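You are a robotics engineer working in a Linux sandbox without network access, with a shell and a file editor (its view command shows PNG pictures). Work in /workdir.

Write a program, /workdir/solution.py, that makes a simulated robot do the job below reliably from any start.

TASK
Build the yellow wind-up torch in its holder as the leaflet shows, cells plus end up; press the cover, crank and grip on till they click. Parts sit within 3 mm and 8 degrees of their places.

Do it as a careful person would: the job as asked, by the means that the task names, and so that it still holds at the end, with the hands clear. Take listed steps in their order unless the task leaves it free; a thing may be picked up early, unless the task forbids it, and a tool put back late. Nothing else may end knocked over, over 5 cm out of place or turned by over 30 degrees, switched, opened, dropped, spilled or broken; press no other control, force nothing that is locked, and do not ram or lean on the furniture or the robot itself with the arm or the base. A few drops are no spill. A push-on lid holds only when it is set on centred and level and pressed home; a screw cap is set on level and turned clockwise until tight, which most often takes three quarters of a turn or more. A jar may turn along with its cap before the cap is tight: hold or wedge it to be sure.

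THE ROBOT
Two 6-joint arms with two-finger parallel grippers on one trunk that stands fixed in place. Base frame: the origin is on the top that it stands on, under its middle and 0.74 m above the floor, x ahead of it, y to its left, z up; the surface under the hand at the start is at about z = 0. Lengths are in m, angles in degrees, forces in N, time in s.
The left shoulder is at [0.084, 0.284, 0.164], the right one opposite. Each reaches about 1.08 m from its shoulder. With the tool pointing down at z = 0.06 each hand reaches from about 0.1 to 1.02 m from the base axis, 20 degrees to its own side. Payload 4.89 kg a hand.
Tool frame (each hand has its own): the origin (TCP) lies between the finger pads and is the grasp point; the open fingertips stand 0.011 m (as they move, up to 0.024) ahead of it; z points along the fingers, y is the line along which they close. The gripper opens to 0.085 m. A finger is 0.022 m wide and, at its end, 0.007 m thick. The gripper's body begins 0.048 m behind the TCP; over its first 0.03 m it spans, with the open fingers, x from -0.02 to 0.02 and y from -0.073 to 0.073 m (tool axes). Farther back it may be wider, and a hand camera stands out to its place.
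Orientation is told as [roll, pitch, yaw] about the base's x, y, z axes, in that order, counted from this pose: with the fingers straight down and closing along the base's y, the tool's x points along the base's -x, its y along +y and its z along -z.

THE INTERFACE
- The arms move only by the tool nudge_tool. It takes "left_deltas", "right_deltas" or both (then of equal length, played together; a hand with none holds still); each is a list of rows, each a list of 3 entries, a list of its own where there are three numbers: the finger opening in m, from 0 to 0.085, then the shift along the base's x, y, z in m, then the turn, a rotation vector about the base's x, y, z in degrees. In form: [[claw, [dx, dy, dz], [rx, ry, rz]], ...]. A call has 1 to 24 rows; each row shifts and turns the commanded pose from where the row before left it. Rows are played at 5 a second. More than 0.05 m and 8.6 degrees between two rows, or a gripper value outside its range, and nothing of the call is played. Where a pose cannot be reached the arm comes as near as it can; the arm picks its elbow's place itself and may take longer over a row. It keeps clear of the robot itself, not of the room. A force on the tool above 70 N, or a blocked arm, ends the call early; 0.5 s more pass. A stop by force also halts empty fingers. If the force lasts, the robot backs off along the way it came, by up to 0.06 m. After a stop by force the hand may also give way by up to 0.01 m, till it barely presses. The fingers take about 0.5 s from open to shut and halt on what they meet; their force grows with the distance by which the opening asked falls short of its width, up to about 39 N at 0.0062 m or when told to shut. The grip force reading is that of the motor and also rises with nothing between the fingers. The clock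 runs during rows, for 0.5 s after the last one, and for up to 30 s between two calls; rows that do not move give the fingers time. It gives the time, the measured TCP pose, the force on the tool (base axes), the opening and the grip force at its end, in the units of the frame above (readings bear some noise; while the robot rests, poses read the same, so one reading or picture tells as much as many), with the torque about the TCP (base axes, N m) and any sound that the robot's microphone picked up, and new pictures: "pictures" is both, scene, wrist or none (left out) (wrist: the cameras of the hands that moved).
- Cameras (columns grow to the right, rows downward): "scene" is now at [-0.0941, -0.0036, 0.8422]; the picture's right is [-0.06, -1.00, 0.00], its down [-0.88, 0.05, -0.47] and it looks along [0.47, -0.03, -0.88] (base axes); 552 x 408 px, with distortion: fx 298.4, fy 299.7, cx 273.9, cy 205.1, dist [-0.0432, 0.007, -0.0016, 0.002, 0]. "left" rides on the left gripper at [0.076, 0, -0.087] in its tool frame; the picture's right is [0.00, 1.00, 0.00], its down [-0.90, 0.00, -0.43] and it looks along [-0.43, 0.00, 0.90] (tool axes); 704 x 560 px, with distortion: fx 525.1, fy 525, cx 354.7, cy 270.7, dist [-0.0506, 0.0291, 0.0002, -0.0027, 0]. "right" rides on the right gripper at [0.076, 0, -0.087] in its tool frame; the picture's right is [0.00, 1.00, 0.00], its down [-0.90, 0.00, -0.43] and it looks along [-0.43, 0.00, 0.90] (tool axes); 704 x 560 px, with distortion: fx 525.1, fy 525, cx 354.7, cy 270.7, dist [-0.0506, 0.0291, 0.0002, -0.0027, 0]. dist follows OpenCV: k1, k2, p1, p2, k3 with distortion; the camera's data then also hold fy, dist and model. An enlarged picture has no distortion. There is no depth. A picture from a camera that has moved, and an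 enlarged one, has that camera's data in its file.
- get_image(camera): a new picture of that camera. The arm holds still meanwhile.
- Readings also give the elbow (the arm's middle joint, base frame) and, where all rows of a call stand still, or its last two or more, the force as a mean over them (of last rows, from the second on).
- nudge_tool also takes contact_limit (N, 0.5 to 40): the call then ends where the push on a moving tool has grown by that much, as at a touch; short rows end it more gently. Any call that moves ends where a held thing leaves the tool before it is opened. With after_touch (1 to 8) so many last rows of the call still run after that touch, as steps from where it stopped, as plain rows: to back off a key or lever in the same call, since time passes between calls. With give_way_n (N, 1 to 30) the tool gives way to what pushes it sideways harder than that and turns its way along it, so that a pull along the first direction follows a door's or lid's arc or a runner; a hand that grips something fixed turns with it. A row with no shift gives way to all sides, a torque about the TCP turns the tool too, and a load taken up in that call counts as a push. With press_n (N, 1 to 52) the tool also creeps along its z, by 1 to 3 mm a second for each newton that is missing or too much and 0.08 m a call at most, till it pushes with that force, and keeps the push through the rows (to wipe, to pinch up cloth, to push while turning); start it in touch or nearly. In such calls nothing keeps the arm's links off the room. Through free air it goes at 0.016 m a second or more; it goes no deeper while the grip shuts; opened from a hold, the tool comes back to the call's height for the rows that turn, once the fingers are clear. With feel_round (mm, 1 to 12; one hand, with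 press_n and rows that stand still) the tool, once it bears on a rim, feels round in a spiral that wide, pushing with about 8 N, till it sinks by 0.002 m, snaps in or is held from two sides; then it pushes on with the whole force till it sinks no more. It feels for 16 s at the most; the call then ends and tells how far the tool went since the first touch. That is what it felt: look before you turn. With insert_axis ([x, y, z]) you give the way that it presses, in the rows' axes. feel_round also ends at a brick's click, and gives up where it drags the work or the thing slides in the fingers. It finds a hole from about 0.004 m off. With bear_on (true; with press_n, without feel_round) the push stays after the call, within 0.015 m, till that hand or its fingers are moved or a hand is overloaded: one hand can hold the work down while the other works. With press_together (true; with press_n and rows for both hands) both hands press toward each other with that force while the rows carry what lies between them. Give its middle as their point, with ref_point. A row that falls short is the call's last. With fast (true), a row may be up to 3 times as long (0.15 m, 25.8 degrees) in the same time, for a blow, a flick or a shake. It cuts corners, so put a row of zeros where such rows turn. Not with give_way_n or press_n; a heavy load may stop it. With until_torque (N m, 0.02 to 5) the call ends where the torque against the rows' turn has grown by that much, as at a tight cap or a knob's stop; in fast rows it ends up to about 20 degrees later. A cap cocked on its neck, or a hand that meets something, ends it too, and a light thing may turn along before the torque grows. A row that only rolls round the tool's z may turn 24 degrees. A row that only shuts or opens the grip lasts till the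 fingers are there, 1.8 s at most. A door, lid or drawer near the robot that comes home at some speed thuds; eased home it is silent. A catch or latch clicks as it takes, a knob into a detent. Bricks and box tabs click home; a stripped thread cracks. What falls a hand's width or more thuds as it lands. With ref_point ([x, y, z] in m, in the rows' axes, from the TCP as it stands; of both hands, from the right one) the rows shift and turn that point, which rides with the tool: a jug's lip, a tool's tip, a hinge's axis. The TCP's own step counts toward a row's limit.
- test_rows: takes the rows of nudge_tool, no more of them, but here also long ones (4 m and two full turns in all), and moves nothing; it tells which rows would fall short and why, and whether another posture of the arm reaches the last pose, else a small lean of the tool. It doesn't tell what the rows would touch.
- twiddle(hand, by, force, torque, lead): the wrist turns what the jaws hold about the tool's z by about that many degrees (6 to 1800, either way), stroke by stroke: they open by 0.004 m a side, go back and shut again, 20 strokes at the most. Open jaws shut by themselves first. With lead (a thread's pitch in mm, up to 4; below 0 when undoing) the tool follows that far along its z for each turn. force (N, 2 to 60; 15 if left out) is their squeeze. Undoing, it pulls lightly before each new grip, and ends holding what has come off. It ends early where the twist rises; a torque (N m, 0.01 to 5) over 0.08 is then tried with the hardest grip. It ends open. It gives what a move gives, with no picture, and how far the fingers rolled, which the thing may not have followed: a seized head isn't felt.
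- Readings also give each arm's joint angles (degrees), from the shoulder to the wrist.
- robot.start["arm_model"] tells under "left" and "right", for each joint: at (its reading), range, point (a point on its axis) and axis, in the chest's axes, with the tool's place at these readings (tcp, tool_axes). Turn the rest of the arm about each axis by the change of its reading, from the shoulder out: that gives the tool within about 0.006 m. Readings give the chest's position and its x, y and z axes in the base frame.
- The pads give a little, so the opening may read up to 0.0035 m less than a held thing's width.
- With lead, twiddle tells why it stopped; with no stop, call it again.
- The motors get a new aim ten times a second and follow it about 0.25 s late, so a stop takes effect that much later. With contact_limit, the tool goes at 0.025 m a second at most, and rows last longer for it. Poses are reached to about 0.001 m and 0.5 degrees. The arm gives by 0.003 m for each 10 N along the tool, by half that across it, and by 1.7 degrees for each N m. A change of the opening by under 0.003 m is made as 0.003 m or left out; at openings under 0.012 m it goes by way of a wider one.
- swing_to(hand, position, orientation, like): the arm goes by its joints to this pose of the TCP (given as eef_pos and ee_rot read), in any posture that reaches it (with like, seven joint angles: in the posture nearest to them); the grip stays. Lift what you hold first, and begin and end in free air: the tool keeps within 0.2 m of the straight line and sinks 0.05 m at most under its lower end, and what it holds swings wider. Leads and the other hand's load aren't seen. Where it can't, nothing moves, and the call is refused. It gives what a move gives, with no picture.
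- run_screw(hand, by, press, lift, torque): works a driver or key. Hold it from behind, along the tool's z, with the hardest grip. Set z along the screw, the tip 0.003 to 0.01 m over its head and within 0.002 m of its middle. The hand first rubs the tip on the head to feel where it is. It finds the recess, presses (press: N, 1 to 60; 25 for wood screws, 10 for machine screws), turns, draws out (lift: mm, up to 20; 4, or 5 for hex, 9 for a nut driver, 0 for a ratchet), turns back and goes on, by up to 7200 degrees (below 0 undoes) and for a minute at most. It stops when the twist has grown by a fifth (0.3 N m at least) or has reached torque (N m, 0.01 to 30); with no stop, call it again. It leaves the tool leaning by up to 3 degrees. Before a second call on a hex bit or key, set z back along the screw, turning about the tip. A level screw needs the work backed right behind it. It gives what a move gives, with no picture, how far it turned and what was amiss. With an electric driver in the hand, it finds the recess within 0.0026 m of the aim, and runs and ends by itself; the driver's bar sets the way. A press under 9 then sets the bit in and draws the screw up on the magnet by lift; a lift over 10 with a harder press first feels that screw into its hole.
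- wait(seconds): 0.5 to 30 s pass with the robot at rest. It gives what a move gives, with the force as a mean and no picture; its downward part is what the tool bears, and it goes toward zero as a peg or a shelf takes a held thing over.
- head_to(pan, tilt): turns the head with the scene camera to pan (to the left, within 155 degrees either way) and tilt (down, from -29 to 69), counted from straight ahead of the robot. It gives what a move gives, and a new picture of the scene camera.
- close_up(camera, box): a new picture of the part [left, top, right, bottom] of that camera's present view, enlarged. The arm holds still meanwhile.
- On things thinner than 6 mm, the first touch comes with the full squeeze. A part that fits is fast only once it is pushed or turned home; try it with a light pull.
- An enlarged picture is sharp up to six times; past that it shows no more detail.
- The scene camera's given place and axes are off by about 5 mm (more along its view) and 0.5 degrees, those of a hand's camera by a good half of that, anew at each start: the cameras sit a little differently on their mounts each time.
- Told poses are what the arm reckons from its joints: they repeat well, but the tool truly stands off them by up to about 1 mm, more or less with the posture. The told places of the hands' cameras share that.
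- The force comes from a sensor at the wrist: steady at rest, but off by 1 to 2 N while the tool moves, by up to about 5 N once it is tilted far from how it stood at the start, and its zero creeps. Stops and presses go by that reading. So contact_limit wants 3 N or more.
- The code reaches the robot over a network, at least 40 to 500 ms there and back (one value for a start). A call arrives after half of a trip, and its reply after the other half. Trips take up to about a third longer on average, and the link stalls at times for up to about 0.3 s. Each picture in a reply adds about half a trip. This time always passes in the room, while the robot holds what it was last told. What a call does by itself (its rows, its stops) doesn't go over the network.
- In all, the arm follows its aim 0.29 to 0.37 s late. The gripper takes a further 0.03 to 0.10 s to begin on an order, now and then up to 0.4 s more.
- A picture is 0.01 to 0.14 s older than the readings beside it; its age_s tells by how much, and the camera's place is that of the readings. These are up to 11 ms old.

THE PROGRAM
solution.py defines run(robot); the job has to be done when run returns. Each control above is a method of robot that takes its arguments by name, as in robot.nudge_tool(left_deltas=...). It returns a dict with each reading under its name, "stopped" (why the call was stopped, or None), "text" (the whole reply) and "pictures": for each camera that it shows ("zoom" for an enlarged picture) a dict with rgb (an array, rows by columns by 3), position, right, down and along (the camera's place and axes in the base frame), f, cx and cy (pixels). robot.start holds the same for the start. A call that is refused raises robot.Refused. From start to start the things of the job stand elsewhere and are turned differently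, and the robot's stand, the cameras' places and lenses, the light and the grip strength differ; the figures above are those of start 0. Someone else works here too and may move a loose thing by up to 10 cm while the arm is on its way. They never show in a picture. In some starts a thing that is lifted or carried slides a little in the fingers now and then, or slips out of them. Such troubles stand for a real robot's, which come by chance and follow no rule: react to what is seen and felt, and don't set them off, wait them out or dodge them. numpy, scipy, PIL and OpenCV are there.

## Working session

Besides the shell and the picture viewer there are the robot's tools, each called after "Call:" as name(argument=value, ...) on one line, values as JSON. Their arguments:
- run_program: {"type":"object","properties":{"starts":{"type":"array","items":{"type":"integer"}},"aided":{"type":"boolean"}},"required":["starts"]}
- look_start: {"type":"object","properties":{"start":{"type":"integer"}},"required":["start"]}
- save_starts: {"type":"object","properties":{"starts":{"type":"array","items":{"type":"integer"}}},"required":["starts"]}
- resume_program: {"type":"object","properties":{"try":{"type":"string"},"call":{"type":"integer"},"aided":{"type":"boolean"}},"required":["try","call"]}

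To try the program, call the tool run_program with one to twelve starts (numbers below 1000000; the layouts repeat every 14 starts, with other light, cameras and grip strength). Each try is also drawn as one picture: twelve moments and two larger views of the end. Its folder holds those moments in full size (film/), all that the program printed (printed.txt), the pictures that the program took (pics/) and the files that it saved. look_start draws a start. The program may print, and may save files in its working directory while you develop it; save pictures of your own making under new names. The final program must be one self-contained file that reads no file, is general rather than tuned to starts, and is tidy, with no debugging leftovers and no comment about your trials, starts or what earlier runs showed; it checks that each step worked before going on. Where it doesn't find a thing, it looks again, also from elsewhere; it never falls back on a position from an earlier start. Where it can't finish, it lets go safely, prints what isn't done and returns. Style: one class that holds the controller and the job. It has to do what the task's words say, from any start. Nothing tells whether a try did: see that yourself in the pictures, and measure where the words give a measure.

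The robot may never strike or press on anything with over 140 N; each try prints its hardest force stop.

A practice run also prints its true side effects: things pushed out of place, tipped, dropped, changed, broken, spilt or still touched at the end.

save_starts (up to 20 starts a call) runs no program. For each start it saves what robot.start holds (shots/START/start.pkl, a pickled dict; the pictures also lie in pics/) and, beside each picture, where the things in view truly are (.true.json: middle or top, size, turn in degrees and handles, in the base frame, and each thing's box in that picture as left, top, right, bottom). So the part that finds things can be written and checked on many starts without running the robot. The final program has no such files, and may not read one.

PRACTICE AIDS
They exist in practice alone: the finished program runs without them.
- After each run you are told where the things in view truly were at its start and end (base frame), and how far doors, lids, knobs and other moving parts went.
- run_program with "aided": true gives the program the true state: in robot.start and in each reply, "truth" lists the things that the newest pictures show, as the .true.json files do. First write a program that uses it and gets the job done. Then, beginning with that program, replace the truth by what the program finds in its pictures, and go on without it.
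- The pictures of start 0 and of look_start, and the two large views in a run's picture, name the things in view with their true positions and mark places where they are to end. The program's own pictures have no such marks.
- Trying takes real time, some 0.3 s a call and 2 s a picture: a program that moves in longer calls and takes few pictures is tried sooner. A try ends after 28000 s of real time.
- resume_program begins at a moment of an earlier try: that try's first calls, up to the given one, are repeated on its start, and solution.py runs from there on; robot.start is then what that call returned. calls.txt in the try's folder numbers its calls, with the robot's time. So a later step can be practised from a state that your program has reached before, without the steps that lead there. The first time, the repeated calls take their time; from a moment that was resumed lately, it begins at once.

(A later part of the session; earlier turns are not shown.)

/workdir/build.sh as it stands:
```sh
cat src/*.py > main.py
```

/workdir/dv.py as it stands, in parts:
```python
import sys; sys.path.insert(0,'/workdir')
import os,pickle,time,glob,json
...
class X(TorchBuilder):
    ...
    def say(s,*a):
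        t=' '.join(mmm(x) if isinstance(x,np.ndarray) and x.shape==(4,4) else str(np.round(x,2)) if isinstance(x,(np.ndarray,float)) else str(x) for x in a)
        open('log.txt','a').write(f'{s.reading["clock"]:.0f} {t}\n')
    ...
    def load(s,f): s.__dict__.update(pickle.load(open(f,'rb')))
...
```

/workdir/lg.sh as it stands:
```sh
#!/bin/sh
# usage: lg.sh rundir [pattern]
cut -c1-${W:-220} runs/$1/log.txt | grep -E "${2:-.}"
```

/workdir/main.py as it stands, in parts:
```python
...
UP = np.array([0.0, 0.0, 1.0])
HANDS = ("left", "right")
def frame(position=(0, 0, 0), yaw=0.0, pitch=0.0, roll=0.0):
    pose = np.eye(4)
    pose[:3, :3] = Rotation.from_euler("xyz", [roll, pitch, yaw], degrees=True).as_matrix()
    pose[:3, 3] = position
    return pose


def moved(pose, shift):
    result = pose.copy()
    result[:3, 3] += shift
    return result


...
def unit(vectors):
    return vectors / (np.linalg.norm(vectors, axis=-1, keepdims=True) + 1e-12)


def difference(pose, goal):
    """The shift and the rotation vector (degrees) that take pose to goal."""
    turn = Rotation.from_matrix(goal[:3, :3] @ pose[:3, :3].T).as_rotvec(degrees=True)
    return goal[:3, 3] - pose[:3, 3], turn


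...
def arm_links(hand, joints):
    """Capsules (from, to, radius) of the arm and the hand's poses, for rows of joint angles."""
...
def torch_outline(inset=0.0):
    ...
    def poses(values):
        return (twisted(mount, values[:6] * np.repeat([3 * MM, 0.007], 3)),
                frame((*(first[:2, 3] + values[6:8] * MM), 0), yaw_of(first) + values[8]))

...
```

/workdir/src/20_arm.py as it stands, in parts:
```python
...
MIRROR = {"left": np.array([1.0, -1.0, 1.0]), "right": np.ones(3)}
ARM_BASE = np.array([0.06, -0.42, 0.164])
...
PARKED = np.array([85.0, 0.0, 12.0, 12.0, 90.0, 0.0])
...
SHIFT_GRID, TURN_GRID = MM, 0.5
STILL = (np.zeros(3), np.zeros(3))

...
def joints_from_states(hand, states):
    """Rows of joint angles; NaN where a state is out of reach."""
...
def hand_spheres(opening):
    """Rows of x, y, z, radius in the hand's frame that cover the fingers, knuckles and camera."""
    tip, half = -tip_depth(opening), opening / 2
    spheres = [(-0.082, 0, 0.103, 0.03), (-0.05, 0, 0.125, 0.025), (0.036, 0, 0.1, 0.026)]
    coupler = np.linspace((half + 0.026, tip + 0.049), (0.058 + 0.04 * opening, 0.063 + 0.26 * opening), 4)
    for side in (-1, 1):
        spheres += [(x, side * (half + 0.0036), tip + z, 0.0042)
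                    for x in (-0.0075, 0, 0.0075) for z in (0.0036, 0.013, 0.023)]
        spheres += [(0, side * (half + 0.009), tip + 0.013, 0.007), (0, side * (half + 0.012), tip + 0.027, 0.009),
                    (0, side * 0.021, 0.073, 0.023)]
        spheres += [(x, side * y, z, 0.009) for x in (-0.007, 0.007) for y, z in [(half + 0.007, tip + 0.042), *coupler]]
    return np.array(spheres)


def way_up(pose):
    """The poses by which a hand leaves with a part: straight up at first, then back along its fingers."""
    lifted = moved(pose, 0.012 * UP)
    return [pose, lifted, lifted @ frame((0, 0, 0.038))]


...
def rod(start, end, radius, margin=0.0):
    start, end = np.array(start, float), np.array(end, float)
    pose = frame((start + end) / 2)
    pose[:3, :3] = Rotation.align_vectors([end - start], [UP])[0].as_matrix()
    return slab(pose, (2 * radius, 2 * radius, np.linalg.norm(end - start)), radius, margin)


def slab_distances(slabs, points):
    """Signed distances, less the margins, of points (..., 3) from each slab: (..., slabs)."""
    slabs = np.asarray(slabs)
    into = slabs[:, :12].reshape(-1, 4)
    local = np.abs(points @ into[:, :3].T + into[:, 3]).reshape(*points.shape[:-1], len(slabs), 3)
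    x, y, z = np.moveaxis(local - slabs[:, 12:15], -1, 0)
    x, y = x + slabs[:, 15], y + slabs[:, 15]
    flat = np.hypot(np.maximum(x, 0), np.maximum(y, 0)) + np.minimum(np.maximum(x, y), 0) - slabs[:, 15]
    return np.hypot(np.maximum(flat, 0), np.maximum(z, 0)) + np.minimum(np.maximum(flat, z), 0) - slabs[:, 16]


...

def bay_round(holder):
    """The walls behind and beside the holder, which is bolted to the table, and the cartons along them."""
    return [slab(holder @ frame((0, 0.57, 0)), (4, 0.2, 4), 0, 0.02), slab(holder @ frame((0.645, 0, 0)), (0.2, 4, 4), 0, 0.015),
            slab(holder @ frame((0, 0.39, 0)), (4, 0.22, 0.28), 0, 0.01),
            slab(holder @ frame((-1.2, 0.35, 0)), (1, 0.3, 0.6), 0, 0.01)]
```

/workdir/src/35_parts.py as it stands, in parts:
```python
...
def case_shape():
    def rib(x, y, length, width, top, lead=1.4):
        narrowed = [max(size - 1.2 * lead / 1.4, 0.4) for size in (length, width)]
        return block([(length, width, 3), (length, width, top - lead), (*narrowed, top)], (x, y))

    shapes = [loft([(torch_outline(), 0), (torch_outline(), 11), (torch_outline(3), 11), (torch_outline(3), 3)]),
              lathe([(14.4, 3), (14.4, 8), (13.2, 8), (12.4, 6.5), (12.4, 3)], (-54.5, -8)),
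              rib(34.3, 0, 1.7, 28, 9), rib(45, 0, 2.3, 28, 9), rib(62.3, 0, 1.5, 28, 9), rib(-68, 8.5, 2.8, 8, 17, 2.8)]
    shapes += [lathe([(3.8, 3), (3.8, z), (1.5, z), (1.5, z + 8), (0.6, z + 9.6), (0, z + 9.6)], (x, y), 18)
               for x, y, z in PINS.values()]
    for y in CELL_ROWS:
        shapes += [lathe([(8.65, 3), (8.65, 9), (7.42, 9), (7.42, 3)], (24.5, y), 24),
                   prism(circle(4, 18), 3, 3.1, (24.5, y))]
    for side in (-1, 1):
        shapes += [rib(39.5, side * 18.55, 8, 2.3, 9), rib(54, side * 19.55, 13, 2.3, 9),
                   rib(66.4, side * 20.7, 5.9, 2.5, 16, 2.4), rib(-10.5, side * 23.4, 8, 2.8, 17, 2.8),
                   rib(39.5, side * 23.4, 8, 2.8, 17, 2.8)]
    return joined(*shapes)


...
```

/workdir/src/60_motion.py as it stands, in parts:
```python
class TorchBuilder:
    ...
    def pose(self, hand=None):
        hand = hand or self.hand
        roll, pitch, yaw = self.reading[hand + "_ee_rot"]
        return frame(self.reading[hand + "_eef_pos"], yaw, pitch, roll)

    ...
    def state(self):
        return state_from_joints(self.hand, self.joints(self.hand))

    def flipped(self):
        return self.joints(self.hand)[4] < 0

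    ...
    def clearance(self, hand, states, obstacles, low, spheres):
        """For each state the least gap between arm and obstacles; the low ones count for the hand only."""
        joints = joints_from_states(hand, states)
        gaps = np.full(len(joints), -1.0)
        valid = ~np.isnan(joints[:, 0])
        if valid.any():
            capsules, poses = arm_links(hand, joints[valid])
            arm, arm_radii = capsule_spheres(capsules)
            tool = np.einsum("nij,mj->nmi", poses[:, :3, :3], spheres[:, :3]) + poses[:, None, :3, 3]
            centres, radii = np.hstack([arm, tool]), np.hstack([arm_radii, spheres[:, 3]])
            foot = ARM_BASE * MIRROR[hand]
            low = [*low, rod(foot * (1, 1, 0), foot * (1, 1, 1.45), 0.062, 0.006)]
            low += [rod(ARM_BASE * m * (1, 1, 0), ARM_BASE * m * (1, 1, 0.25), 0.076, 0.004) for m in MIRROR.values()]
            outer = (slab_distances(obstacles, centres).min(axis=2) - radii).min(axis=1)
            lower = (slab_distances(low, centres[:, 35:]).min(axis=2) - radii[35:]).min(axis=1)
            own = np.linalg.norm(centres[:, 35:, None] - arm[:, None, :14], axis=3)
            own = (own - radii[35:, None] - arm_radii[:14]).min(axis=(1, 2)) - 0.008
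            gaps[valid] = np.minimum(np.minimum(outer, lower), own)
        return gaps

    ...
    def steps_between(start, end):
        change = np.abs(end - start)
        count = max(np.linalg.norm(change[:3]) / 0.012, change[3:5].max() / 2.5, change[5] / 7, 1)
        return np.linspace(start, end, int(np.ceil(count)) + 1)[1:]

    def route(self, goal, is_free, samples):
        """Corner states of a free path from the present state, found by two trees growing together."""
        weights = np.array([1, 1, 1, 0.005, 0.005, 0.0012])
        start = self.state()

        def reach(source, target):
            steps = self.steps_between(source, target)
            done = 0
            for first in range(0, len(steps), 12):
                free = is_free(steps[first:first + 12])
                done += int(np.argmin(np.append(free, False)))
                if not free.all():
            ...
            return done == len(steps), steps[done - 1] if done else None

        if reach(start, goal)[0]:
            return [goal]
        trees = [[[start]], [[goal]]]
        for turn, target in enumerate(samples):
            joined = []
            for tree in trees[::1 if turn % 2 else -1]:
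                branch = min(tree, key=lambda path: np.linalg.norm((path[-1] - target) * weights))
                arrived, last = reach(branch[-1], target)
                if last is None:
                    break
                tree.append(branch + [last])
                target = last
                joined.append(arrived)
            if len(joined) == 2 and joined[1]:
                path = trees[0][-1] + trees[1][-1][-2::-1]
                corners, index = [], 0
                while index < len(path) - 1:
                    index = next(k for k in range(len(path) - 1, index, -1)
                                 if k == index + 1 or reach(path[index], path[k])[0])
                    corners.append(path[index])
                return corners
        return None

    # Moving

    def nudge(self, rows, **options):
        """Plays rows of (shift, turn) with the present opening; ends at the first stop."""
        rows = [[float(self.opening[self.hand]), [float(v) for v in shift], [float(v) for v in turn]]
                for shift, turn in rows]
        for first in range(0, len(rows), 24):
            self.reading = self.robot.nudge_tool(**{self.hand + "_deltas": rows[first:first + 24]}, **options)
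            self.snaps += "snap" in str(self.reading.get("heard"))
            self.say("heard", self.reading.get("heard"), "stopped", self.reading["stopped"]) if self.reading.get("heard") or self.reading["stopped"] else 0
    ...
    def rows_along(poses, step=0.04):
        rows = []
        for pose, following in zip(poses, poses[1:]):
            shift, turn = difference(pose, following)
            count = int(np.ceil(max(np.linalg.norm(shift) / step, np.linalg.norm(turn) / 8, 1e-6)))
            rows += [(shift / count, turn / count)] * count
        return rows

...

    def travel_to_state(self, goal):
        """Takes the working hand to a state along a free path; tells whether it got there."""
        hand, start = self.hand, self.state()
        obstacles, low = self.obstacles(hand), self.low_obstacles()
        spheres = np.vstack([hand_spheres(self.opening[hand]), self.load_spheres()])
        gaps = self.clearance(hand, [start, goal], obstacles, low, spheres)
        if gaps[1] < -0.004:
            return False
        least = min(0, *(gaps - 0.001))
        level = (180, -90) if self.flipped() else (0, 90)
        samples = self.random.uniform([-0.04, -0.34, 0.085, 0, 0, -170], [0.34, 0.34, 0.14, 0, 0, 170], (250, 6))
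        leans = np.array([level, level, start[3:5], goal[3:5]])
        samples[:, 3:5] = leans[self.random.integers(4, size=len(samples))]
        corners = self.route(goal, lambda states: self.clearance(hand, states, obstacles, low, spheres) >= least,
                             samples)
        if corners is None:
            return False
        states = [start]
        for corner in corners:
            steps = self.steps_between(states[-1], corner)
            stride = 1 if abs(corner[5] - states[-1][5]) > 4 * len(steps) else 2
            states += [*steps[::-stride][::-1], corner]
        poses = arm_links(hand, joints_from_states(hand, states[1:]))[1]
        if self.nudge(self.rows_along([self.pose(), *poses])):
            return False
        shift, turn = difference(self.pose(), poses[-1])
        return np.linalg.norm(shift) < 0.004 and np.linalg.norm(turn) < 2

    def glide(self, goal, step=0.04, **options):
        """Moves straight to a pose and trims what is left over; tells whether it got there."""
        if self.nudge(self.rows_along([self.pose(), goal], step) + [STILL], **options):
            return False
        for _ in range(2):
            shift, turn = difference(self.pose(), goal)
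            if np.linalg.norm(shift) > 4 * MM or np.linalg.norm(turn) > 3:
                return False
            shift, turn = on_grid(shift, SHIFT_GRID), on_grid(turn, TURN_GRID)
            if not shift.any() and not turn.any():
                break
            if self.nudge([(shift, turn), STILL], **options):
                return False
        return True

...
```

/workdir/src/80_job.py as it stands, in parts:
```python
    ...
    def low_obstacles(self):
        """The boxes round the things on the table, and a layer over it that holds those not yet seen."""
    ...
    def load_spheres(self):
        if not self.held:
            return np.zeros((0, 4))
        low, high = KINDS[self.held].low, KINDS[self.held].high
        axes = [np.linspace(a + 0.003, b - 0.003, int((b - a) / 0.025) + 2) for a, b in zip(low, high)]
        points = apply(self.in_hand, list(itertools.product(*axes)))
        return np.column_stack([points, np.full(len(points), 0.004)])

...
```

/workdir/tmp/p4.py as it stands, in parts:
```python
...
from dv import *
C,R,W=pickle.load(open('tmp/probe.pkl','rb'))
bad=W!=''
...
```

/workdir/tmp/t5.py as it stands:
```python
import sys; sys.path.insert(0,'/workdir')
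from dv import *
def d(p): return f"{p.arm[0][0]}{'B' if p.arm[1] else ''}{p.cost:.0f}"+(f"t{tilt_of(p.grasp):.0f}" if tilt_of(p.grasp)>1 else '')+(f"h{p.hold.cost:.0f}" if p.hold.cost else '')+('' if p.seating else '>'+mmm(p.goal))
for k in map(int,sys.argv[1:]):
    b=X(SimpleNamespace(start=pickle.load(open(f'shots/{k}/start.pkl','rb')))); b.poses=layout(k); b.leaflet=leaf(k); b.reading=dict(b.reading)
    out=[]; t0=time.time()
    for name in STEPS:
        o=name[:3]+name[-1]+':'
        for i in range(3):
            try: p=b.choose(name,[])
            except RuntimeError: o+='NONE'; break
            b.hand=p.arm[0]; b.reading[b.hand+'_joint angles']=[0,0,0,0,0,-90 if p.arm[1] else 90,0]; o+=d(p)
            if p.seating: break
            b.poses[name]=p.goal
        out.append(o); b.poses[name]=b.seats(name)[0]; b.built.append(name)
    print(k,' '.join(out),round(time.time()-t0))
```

```bash
cd /workdir; cat > tmp/p5.py <<'E'
import sys; sys.path.insert(0,'/workdir')
from dv import *
from scipy.optimize import minimize
C,R,W=pickle.load(open('tmp/probe.pkl','rb'))
bad=W!=''; N=len(C)
def seg(P,a,b):
    d=b-a; t=np.clip(((P-a[:,None])*d[:,None]).sum(-1)/(d*d).sum(-1)[:,None],0,1); return np.linalg.norm(P-a[:,None]-t[...,None]*d[:,None],axis=-1)
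oc=arm_links('left',PARKED)[0]
names='r1 h1 r2 h2 rp pedr pedh osh oup shend shr upr w1 w2 w3 cam fing knuck px'.split()
x0=np.array([60,60,50,110,22,96,100,85,70,158,80,70,0,0,0,0,0,0,0.])
nf=(C.shape[1]-52)//2
grp=np.array([-1]*28+[0]*7+[1]*7+[2]*7+[3]*3+([4]*11+[5]*(nf-11))*2)
def gaps(x):
    p=dict(zip(names,x/1000)); ex=np.append(x[12:18]/1000,0)[grp]; r=R+ex
    def cyl(cx,cy,rr,h):
        a=np.hypot(C[...,0]-cx,C[...,1]-cy)-rr; b=C[...,2]-h; return (np.hypot(np.maximum(a,0),np.maximum(b,0))+np.minimum(np.maximum(a,b),0)-r)
    rep=lambda v: np.repeat(np.reshape(v,(1,3)),N,0)
    side=unit(C[:,6]-C[:,0])
    G=[cyl(0,0,p['r1'],p['h1']).min(1),cyl(0,0,p['r2'],p['h2']).min(1),(seg(C,rep((p['px'],0,.1)),rep((-.14,0,.84)))-r-p['rp']).min(1),
       cyl(.06,.42,p['pedr'],p['pedh']).min(1),cyl(.06,-.42,p['pedr'],p['pedh'])[:,28:].min(1),
       (seg(C,rep(oc[0][0]),rep(oc[0][1]))-r-p['osh']).min(1),(seg(C,rep(oc[1][0]),rep(oc[1][1]))-r-p['oup']).min(1),
       (seg(C,C[:,0],C[:,0]+side*p['shend'])-r-p['shr'])[:,28:].min(1),(seg(C,C[:,7],C[:,13])-r-p['upr'])[:,28:].min(1)]
    return np.array(G).T*1000
def loss(x):
    g=gaps(x); g=-np.log(np.exp(-g.clip(-99,99)).sum(1)); return np.logaddexp(0,np.where(bad,g,-g)/2.5).clip(0,30).sum()+(((x-x0)/12)**2).sum()*.5
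r=minimize(loss,x0,method='L-BFGS-B',options=dict(maxiter=60,eps=.05)); x=r.x
print(dict(zip(names,np.round(x)))); g=gaps(x); m=g.min(1)
print('missed',[(round(v),int(k)) for v,k in zip(m[bad&(m>0)],g.argmin(1)[bad&(m>0)])]); print('false',[(round(v),int(k)) for v,k in zip(m[~bad&(m<0)],g.argmin(1)[~bad&(m<0)])])
E
time python tmp/p5.py
```

```text
{'r1': np.float64(61.0), 'h1': np.float64(55.0), 'r2': np.float64(41.0), 'h2': np.float64(103.0), 'rp': np.float64(13.0), 'pedr': np.float64(109.0), 'pedh': np.float64(86.0), 'osh': np.float64(87.0), 'oup': np.float64(65.0), 'shend': np.float64(154.0), 'shr': np.float64(88.0), 'upr': np.float64(80.0), 'w1': np.float64(-2.0), 'w2': np.float64(-2.0), 'w3': np.float64(-7.0), 'cam': np.float64(-19.0), 'fing': np.float64(-14.0), 'knuck': np.float64(-1.0), 'px': np.float64(-6.0)}
missed [(11, 0), (1, 1), (10, 1), (1, 7), (4, 0), (0, 8), (1, 2), (1, 2), (4, 5), (2, 5), (3, 8), (0, 1), (2, 8), (3, 1), (6, 3), (0, 7), (3, 1), (0, 2), (2, 7), (13, 2), (0, 4), (2, 3), (6, 0), (16, 0), (12, 0), (3, 3), (5, 7), (9, 7), (7, 7), (1, 7), (11, 2), (1, 8), (1, 1), (2, 2), (3, 3)]
false [(0, 8), (-8, 3), (-3, 5), (-1, 1), (0, 0), (-1, 0), (-2, 8), (-8, 3), (-5, 4), (-5, 1), (-6, 0), (-3, 7), (-13, 7), (-6, 0), (-11, 7), (-3, 0), (0, 6), (-4, 7), (-1, 2), (-1, 1), (-2, 8), (-2, 7), (-1, 1), (-3, 1), (-6, 4), (-6, 7), (0, 7), (-8, 8), (-3, 2), (-2, 0), (-2, 7), (-5, 1), (-4, 0), (-1, 8), (-2, 3), (-4, 1), (-3, 5), (-4, 3), (-4, 3), (-8, 8)]
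real	1m20.821s
user	1m9.431s
sys	0m15.069s
```

```bash
cd /workdir; grep -h " slide " runs/01[67]*/log.txt | awk '$3>0.28' | head -20; for r in runs/01[67]*; do echo $r $(grep -c "==" $r/log.txt) $(grep -E "INSPECTION|pressed|MISSING \['" $r/log.txt | cut -c1-40 | tr '\n' ';'); done; W=200 ./lg.sh 017_start18 "==" ; W=200 ./lg.sh 017_start15 "==|press" | tail -32
```

```text
101   slide [ 0.04 -0.01 -0.04] [ 0.04 -0.17  0.01]
112   slide [ 0.03 -0.02 -0.02] [-0.05 -0.18 -0.01]
191   slide [-0.02 -0.03  0.  ] [ 0.    0.02 -0.  ]
202   slide [-0.02 -0.03  0.04] [-0.07  0.02 -0.01]
234   slide [-0.11  0.1   0.81] [-0.19 -0.14 -0.  ]
242   slide [-0.06 -0.02 -0.62] [ 0.42  0.78 -0.01]
279   slide [ 0.2   0.24 -0.13] [ 0.6  -0.55 -0.01]
288   slide [0.03 0.04 0.14] [ 0.37 -0.27 -0.02]
311   slide [0.22 0.01 0.18] [ 0.01 -1.16 -0.  ]
321   slide [-0.03  0.04  0.24] [ 0.1  -0.36 -0.  ]
349   slide [ 0.2  -0.02 -0.17] [-0.43  0.   -3.9 ]
361   slide [ 0.07 -0.13 -0.25] [-0.44 -0.31 -0.5 ]
450   slide [-0.01  0.01 -0.01] [ 0.09 -0.08  0.06]
463   slide [ 0.03 -0.07 -0.16] [-0.   -0.04  0.17]
489   slide [0.02 0.09 0.13] [ 0.11  0.03 -0.02]
501   slide [ 0.   -0.03 -0.01] [-0.05  0.16 -0.06]
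531   slide [ 0.07 -0.01 -0.04] [-0.11 -0.35  0.25]
541   slide [0.01 0.01 0.02] [-0.14 -0.19  0.15]
587   slide [ 0.97 -0.01 -0.87] [-0.07 -0.28  0.05]
599   slide [-0.03 -0.01 -0.48] [-0.17  0.81  0.13]
runs/016_start4 15
runs/016_start9 15 628 pressed True;701 pressed True;752 pressed True;
runs/017_start14 21 564 pressed True;
runs/017_start15 17 710 pressed True;874 pressed True;941 pressed True;
runs/017_start16 17 662 pressed True;778 pressed True;829 pressed True;
runs/017_start18 15 267 pressed True;
runs/017_start21 1
runs/017_start27 13
56 == case ('right', True) cost 26.05 seating False [-0.1 0.0 24.5 y180.0 t20.0] [270.0 -140.0 0.0 y90.0 t0.0]
144 == case ('left', False) cost 11.74 seating True [18.1 -0.0 24.5 y180.0 t20.0] [135.4 12.8 8.0 y90.0 t0.0]
271 == cell 1 ('left', False) cost 7.19 seating True [1.6 0.6 35.8 y20.0 t20.0] [118.8 36.9 11.0 y90.2 t0.0]
324 == cell 2 ('left', False) cost 8.68 seating True [0.0 0.0 33.5 y-50.0 t0.0] [151.5 37.1 11.0 y90.4 t0.0]
365 == cell 3 ('right', False) cost 12.81 seating False [0.0 0.0 31.7 y40.0 t0.0] [290.0 60.0 0.0 y0.0 t0.0]
427 == cell 3 ('left', False) cost 11.34 seating True [0.0 0.0 33.5 y-40.0 t0.0] [134.9 36.7 11.0 y90.3 t0.0]
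484 == dynamo ('left', False) cost 3.37 seating True [0.0 0.0 36.0 y-50.0 t0.0] [143.3 -42.3 11.0 y90.2 t0.0]
564 == white gear ('right', True) cost 9.66 seating True [0.0 0.0 29.2 y150.0 t0.0] [129.1 -29.4 22.0 y90.2 t0.0]
635 == blue gear ('right', True) cost 4.27 seating True [0.0 0.0 29.2 y-140.0 t0.0] [139.4 -10.3 26.0 y90.2 t0.0]
678 == red gear ('right', True) cost 3.95 seating True [0.0 0.0 28.9 y-170.0 t0.0] [130.1 10.7 30.0 y90.0 t0.0]
727 == board ('left', False) cost 5.82 seating True [0.0 0.0 42.1 y90.0 t0.0] [134.1 53.5 11.0 y-89.9 t0.0]
815 == button ('left', False) cost 2.06 seating True [0.0 0.0 29.2 y-20.0 t0.0] [135.2 51.4 33.0 y-89.9 t0.0]
859 == lens ('left', True) cost 5.71 seating True [0.0 0.0 39.5 y180.0 t0.0] [135.2 78.2 11.0 y-89.9 t0.0]
924 == reflector ('left', True) cost 7.72 seating True [-3.0 0.0 38.7 y0.0 t0.0] [135.1 65.8 11.0 y90.2 t0.0]
969 == cover ('left', True) cost 11.23 seating True [40.0 0.0 27.5 y0.0 t0.0] [135.3 11.9 19.0 y90.2 t0.0]
52 == case ('right', False) cost 4.53 seating True [0.0 0.0 22.0 y180.0 t0.0] [165.7 -12.0 8.0 y-90.1 t0.0]
108 == cell 1 ('right', False) cost 5.14 seating True [0.0 0.0 33.5 y80.0 t0.0] [181.8 -36.5 11.0 y-90.1 t0.0]
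146 == cell 2 ('right', False) cost 5.26 seating True [0.0 0.0 33.5 y50.0 t0.0] [148.9 -36.6 11.0 y-90.3 t0.0]
187 == cell 3 ('right', False) cost 8.35 seating True [0.0 0.0 33.5 y80.0 t0.0] [165.2 -37.0 11.0 y-90.3 t0.0]
225 == dynamo ('left', False) cost 3.13 seating True [0.0 0.0 36.0 y-140.0 t0.0] [157.4 42.2 11.0 y-90.1 t0.0]
317 == white gear ('left', False) cost 4.12 seating True [0.0 0.0 29.2 y-70.0 t0.0] [171.3 30.3 22.0 y-90.2 t0.0]
356 == blue gear ('left', False) cost 1.29 seating True [0.0 0.0 29.2 y-50.0 t0.0] [159.4 12.9 26.0 y-90.1 t0.0]
392 == red gear ('right', False) cost 3.06 seating True [0.0 0.0 28.9 y140.0 t0.0] [168.8 -8.3 30.0 y-90.0 t0.0]
445 == board ('left', True) cost 6.47 seating True [0.0 0.0 42.1 y90.0 t0.0] [165.2 -51.1 11.0 y89.8 t0.0]
502 == button ('left', False) cost 2.68 seating True [0.0 0.0 29.2 y-40.0 t0.0] [164.5 -51.6 33.0 y89.9 t0.0]
557 == lens ('right', True) cost 5.21 seating True [0.0 0.0 39.5 y180.0 t0.0] [164.9 -78.1 11.0 y89.9 t0.0]
616 == reflector ('right', True) cost 5.7 seating True [-3.0 0.0 38.7 y0.0 t0.0] [165.5 -66.1 11.0 y-90.2 t0.0]
650 == cover ('right', True) cost 2.0 seating True [0.0 0.0 27.5 y0.0 t0.0] [165.5 -12.4 19.0 y-90.1 t0.0]
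705   press 1.53 [-0.1  0.3  1.1] 0
706   press 1.33 [-0.1  0.2  5.4] 0
707   press 1.03 [-0.1  0.1 10.6] 0
708   press 0.23 [ 0.3  0.1 14. ] 1
710 pressed True
713 == crank ('left', False) cost 5.07 seating True [-0.7 0.0 28.2 y0.0 t10.0] [169.4 -8.6 47.0 y-90.0 t0.0]
758 == crank ('left', False) cost 5.49 seating True [-1.7 0.0 28.9 y0.0 t20.0] [169.4 -8.6 47.0 y-90.0 t0.0]
796 == crank ('left', True) cost 10.08 seating True [-10.9 0.0 27.8 y180.0 t42.0] [169.4 -8.6 47.0 y-90.0 t0.0]
868   press 0.93 [0.8 0.1 0.6] 1
869   press 0.63 [0.7 0.6 4.2] 1
870   press 0.23 [0.9 0.9 9.8] 1
871   press 0.03 [ 0.9  0.5 12.7] 1
872   press -0.97 [ 0.9  1.2 16.2] 2
874 pressed True
877 == grip ('left', False) cost 2.53 seating True [0.0 0.0 28.2 y10.0 t0.0] [168.7 -38.6 54.0 y-90.0 t0.0]
937   press -0.07 [0.  0.5 4.9] 2
938   press -0.37 [-0.2  0.   8.7] 2
940   press -1.57 [-1.2  0.9 11.9] 3
941 pressed True
```

```bash
cd /workdir; cp -r src tmp/src_v1; python - <<'E'
import re
def sub(f,a,b,c=1):
    s=open(f).read(); assert s.count(a)>=1,(f,a); open(f,'w').write(s.replace(a,b,c))
f='src/20_arm.py'
sub(f,'''    """Rows of x, y, z, radius in the hand's frame that cover the fingers, knuckles and camera."""''',
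'''    """Rows of x, y, z, radius in the hand's frame that cover the fingers, knuckles and camera, and how far
    each may reach into the zones round the robot's body."""''')
sub(f,"spheres = [(-0.082, 0, 0.103, 0.03), (-0.05, 0, 0.125, 0.025), (0.036, 0, 0.1, 0.026)]",
      "spheres = [(-0.082, 0, 0.103, 0.03, 0.019), (-0.05, 0, 0.125, 0.025, 0.019), (0.036, 0, 0.1, 0.026, 0.019)]")
sub(f,"tip + z, 0.0042)\n","tip + z, 0.0042, 0.014)\n")
sub(f,'''        spheres += [(0, side * (half + 0.009), tip + 0.013, 0.007), (0, side * (half + 0.012), tip + 0.027, 0.009),
                    (0, side * 0.021, 0.073, 0.023)]
        spheres += [(x, side * y, z, 0.009) for x in (-0.007, 0.007) for y, z in [(half + 0.007, tip + 0.042), *coupler]]
''','''        spheres += [(0, side * (half + 0.009), tip + 0.013, 0.007, 0.014),
                    (0, side * (half + 0.012), tip + 0.027, 0.009, 0.014), (0, side * 0.021, 0.073, 0.023, 0)]
        spheres += [(x, side * y, z, 0.009, 0)
                    for x in (-0.007, 0.007) for y, z in [(half + 0.007, tip + 0.042), *coupler]]
''')
sub(f,'''    return [pose, lifted, lifted @ frame((0, 0, 0.038))]''',
'''    return [pose, lifted, moved(lifted, 0.038 * np.append(pose[:2, 2], 1))]''')
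sub(f,'''def slab_distances(''','''def capsule(start, end, radius):
    return rod(start, end, 0, radius)


def slab_distances(''')
sub(f,'''def bay_round(''','''def body_zones(hand):
    """The zones round the mast, the pedestals and the other, parked arm that an arm's controller keeps out of."""
    shoulder, upper_arm = [(a[0], b[0]) for a, b, _ in arm_links(HANDS[hand == "left"], PARKED)[0][:2]]
    feet = [ARM_BASE * mirror * (1, 1, 0) for mirror in (MIRROR[hand] * (1, -1, 1), MIRROR[hand])]
    return np.array([rod((0, 0, 0), (0, 0, 0.055), 0.063), rod((0, 0, 0), (0, 0, 0.103), 0.042),
                     capsule((-0.006, 0, 0.1), (-0.14, 0, 0.84), 0.014), capsule(*shoulder, 0.087),
                     capsule(*upper_arm, 0.065), *(rod(foot, foot + 0.086 * UP, 0.109) for foot in feet)])


ZONES = {hand: body_zones(hand) for hand in HANDS}


def zone_gaps(hand, centres, radii):
    """The gaps of an arm's spheres from those zones and, from the wrist on, from its own shoulder and upper arm."""
    gaps = slab_distances(ZONES[hand], centres)
    gaps[:, :28, -1] = 1
    gaps = gaps.min(axis=2)
    shoulder = centres[:, :1] + 1.06 * (centres[:, :7] - centres[:, :1])
    for link, radius in ((shoulder, 0.088), (centres[:, 7:14], 0.082)):
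        own = np.linalg.norm(centres[:, 28:, None] - link[:, None], axis=3).min(axis=2) - radius
        gaps[:, 28:] = np.minimum(gaps[:, 28:], own)
    return (gaps - radii).min(axis=1)


def bay_round(''')
sub('src/35_parts.py',"(torch_outline(3), 11), (torch_outline(3), 3)]),","(torch_outline(3), 11), (torch_outline(3), 3),\n                    (0 * torch_outline(), 3)]),")
f='src/60_motion.py'
sub(f,'''            gaps[valid] = np.minimum(np.minimum(outer, lower), own)
''','''            slack = np.hstack([np.repeat([0, 0.002, 0.007], [28, 14, 7]), spheres[:, 4]]) + 0.004
            gaps[valid] = np.min([outer, lower, own, zone_gaps(hand, centres, radii - slack)], axis=0)
''')
s=open(f).read()
a=s.index("    def travel_to_state("); b=s.index("    def glide(")
s=s[:a]+'''    def travel_to_state(self, goal):
        """Takes the working hand to a state along a free path; tells whether it got there."""
        path = self.path_to(goal, self.opening[self.hand])
        if path is None or self.nudge(self.rows_along([self.pose(), *path])):
            self.say("travel failed", "no path" if path is None else "stopped", goal * 1000)
            return False
        shift, turn = difference(self.pose(), path[-1])
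        self.say("travel fell short", shift * 1000, turn) if np.linalg.norm(shift) >= 0.004 or np.linalg.norm(turn) >= 2 else 0
        return np.linalg.norm(shift) < 0.004 and np.linalg.norm(turn) < 2

'''+s[b:]
a=s.index("    # Moving\n")
s=s[:a]+'''    def path_to(self, goal, opening, onward=()):
        """The hand's poses along a free path to a state, such that the arm can also go on to some further
        poses; None if there is none."""
        hand, ends = self.hand, np.array([self.state(), goal])
        obstacles, low = self.obstacles(hand), self.low_obstacles()
        spheres = np.vstack([hand_spheres(opening), self.load_spheres()])
        gaps = self.clearance(hand, ends, obstacles, low, spheres)
        if gaps[1] < -0.004:
            return None
        level = (180, -90) if self.flipped() else (0, 90)
        for margin, widening in ((0.002, 0.15), (0.008, 0.15), (0.014, 0.1), (0, 0)):
            def is_free(states):
                away = np.linalg.norm((states[:, None] - ends) * STATE_WEIGHTS, axis=2)
                least = np.minimum((gaps - 0.002 + widening * away).min(axis=1), margin)
                return self.clearance(hand, states, obstacles, low, spheres) >= least

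            samples = self.random.uniform([-0.04, -0.34, 0.085, 0, 0, -170], [0.34, 0.34, 0.14, 0, 0, 170], (250, 6))
            samples[:, 3:5] = np.array([level, level, *ends[:, 3:5]])[self.random.integers(4, size=len(samples))]
            states = [ends[0]]
            for corner in self.route(goal, is_free, samples):
                steps = self.steps_between(states[-1], corner)
                stride = 1 if abs(corner[5] - states[-1][5]) > 4 * len(steps) else 2
                states += [*steps[::-stride][::-1], corner]
            if len(states) > 1:
                path = arm_links(hand, joints_from_states(hand, states[1:]))[1]
                if self.playable([*path[::-(len(path) // 20 + 1)][::-1], *onward], opening):
                    return path
        return None

    def playable(self, poses, opening):
        """Asks the robot whether the working arm can follow some poses."""
        rows = [[float(opening), *(part.tolist() for part in difference(*pair))]
                for pair in zip([self.pose(), *poses], poses)]
        try:
            text = self.robot.test_rows(**{self.hand + "_deltas": rows})["text"]
        except self.robot.Refused:
            return False
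        self.say("  test_rows", len(rows), text[:150]) if "fall short" in text else 0
        return "fall short" not in text

'''+s[a:]
s=s.replace('''        weights = np.array([1, 1, 1, 0.005, 0.005, 0.0012])
''','').replace("(path[-1] - target) * weights","(path[-1] - target) * STATE_WEIGHTS").replace('''                return corners
        return None
''','''                return corners
        return []
''')
open(f,'w').write(s)
sub('src/20_arm.py',"STILL = (np","STATE_WEIGHTS = np.array([1, 1, 1, 0.005, 0.005, 0.0012])\nSTILL = (np")
sub('src/80_job.py',"np.zeros((0, 4))","np.zeros((0, 5))")
sub('src/80_job.py',"return np.column_stack([points, np.full(len(points), 0.004)])","return np.hstack([points, np.tile((0.004, 0.05), (len(points), 1))])")
E
sh build.sh; export OMP_NUM_THREADS=1; (python tmp/t5.py 0 1 2 3 4 5 6 > tmp/a.txt 2>&1 & python tmp/t5.py 7 8 9 10 11 12 13 > tmp/b.txt 2>&1; wait); cat tmp/a.txt tmp/b.txt
```

```text
0 case:r6 cel1:r6h1 cel2:r5h1 cel3:r8h1 dyno:r1 whir:r5 blur:r3 redr:r1 boad:rB6 butn:rB2 lens:rB3h1 refr:rB5h0 covr:rB2 crak:l16t42h5 grip:l0 9
1 case:r7 cel1:r5h1 cel2:r5h1 cel3:r8h1 dyno:l3 whir:l5 blur:l2 redr:r4 boad:lB6 butn:l3 lens:rB5h1 refr:rB6h0 covr:rB2 crak:l14t30h5 grip:l1 9
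2 case:r4 cel1:r5h1 cel2:r5h1 cel3:r8h1 dyno:r1 whir:r5 blur:l3 redr:r3 boad:rB5 butn:rB2 lens:rB3h1 refr:l6h0 covr:l0 crak:l8t10h5 grip:l0 8
3 case:r4 cel1:r5h1 cel2:r5h1 cel3:r8h1 dyno:r1 whir:r5 blur:l4 redr:r3 boad:rB6 butn:rB2 lens:rB3h1 refr:rB8t20h0 covr:rB2 crak:l3 grip:l0 5
4 case:rB28t10>[310.0 -120.0 0.0 y90.0 t0.0]l11t20h3 cel1:l8t20h1 cel2:r10h1 cel3:r11h1 dyno:r2 whir:rB10 blur:rB4 redr:rB4 boad:l6 butn:l2 lens:lB6h1 refr:lB6h0 covr:lB13h7 crak:lB4 grip:lB3 23
5 case:r4 cel1:r5h1 cel2:r5h1 cel3:r9h1 dyno:l5t10 whir:l5 blur:r3 redr:r0 boad:rB12t10h1 butn:rB2 lens:rB5h1 refr:rB5h0 covr:rB3 crak:rB3 grip:l3 10
6 case:r4 cel1:r5h1 cel2:r5h1 cel3:r8h1 dyno:r1 whir:l7 blur:l1 redr:r3 boad:rB6t10 butn:rB3 lens:rB3h1 refr:rB5h0 covr:rB2 crak:l9t10h5 grip:l0 10
7 case:rB23h7 cel1:rB8t30h1 cel2:r8t20h1 cel3:r11h1 dyno:r2 whir:rB10 blur:rB4 redr:rB4 boad:l6 butn:lB5 lens:lB4h1 refr:lB6h0 covr:lB11h7 crak:lB6 grip:lB3 26
8 case:r4 cel1:r5h1 cel2:r7t20h1 cel3:r8h1 dyno:r1 whir:r6 blur:r1 redr:r1 boad:lB9h1>[270.0 20.0 0.0 y0.0 t0.0]lB3 butn:l3 lens:l3t20h1 refr:l4h0 covr:l0 crak:l9t20h5 grip:l0 22
9 case:r4 cel1:r5h1 cel2:r5h1 cel3:r8h1 dyno:r1 whir:r5 blur:l6 redr:r2 boad:rB7 butn:rB2 lens:rB4h1 refr:rB5h0 covr:rB2 crak:l3 grip:l0 4
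10 case:l4 cel1:r7h1 cel2:r5h1 cel3:r8h1 dyno:l4 whir:r7 blur:r1 redr:l3 boad:l4 butn:l7t20 lens:l2h1 refr:l4h0 covr:l0 crak:l6h5 grip:l0 7
11 case:r4 cel1:r5h1 cel2:r5h1 cel3:r8h1 dyno:r1 whir:r5 blur:l3 redr:r2 boad:rB7 butn:rB2 lens:rB3h1 refr:rB5h0 covr:rB11h7 crak:l13t30h5 grip:l3 10
12 case:r4 cel1:r5h1 cel2:r6h1 cel3:r8h1 dyno:r3t20 whir:r5 blur:l3 redr:r3 boad:rB5 butn:rB2 lens:rB3h1 refr:rB5h0 covr:l2 crak:l6h5 grip:l1 9
13 case:r4 cel1:r6h1 cel2:r5h1 cel3:r8h1 dyno:r1 whir:r5 blur:l3 redr:r2 boad:l11t30h1>[270.0 20.0 0.0 y0.0 t0.0]l2 butn:l5t20 lens:l4t20h1 refr:l6h0 covr:l0 crak:l1 grip:l3t20 15
```

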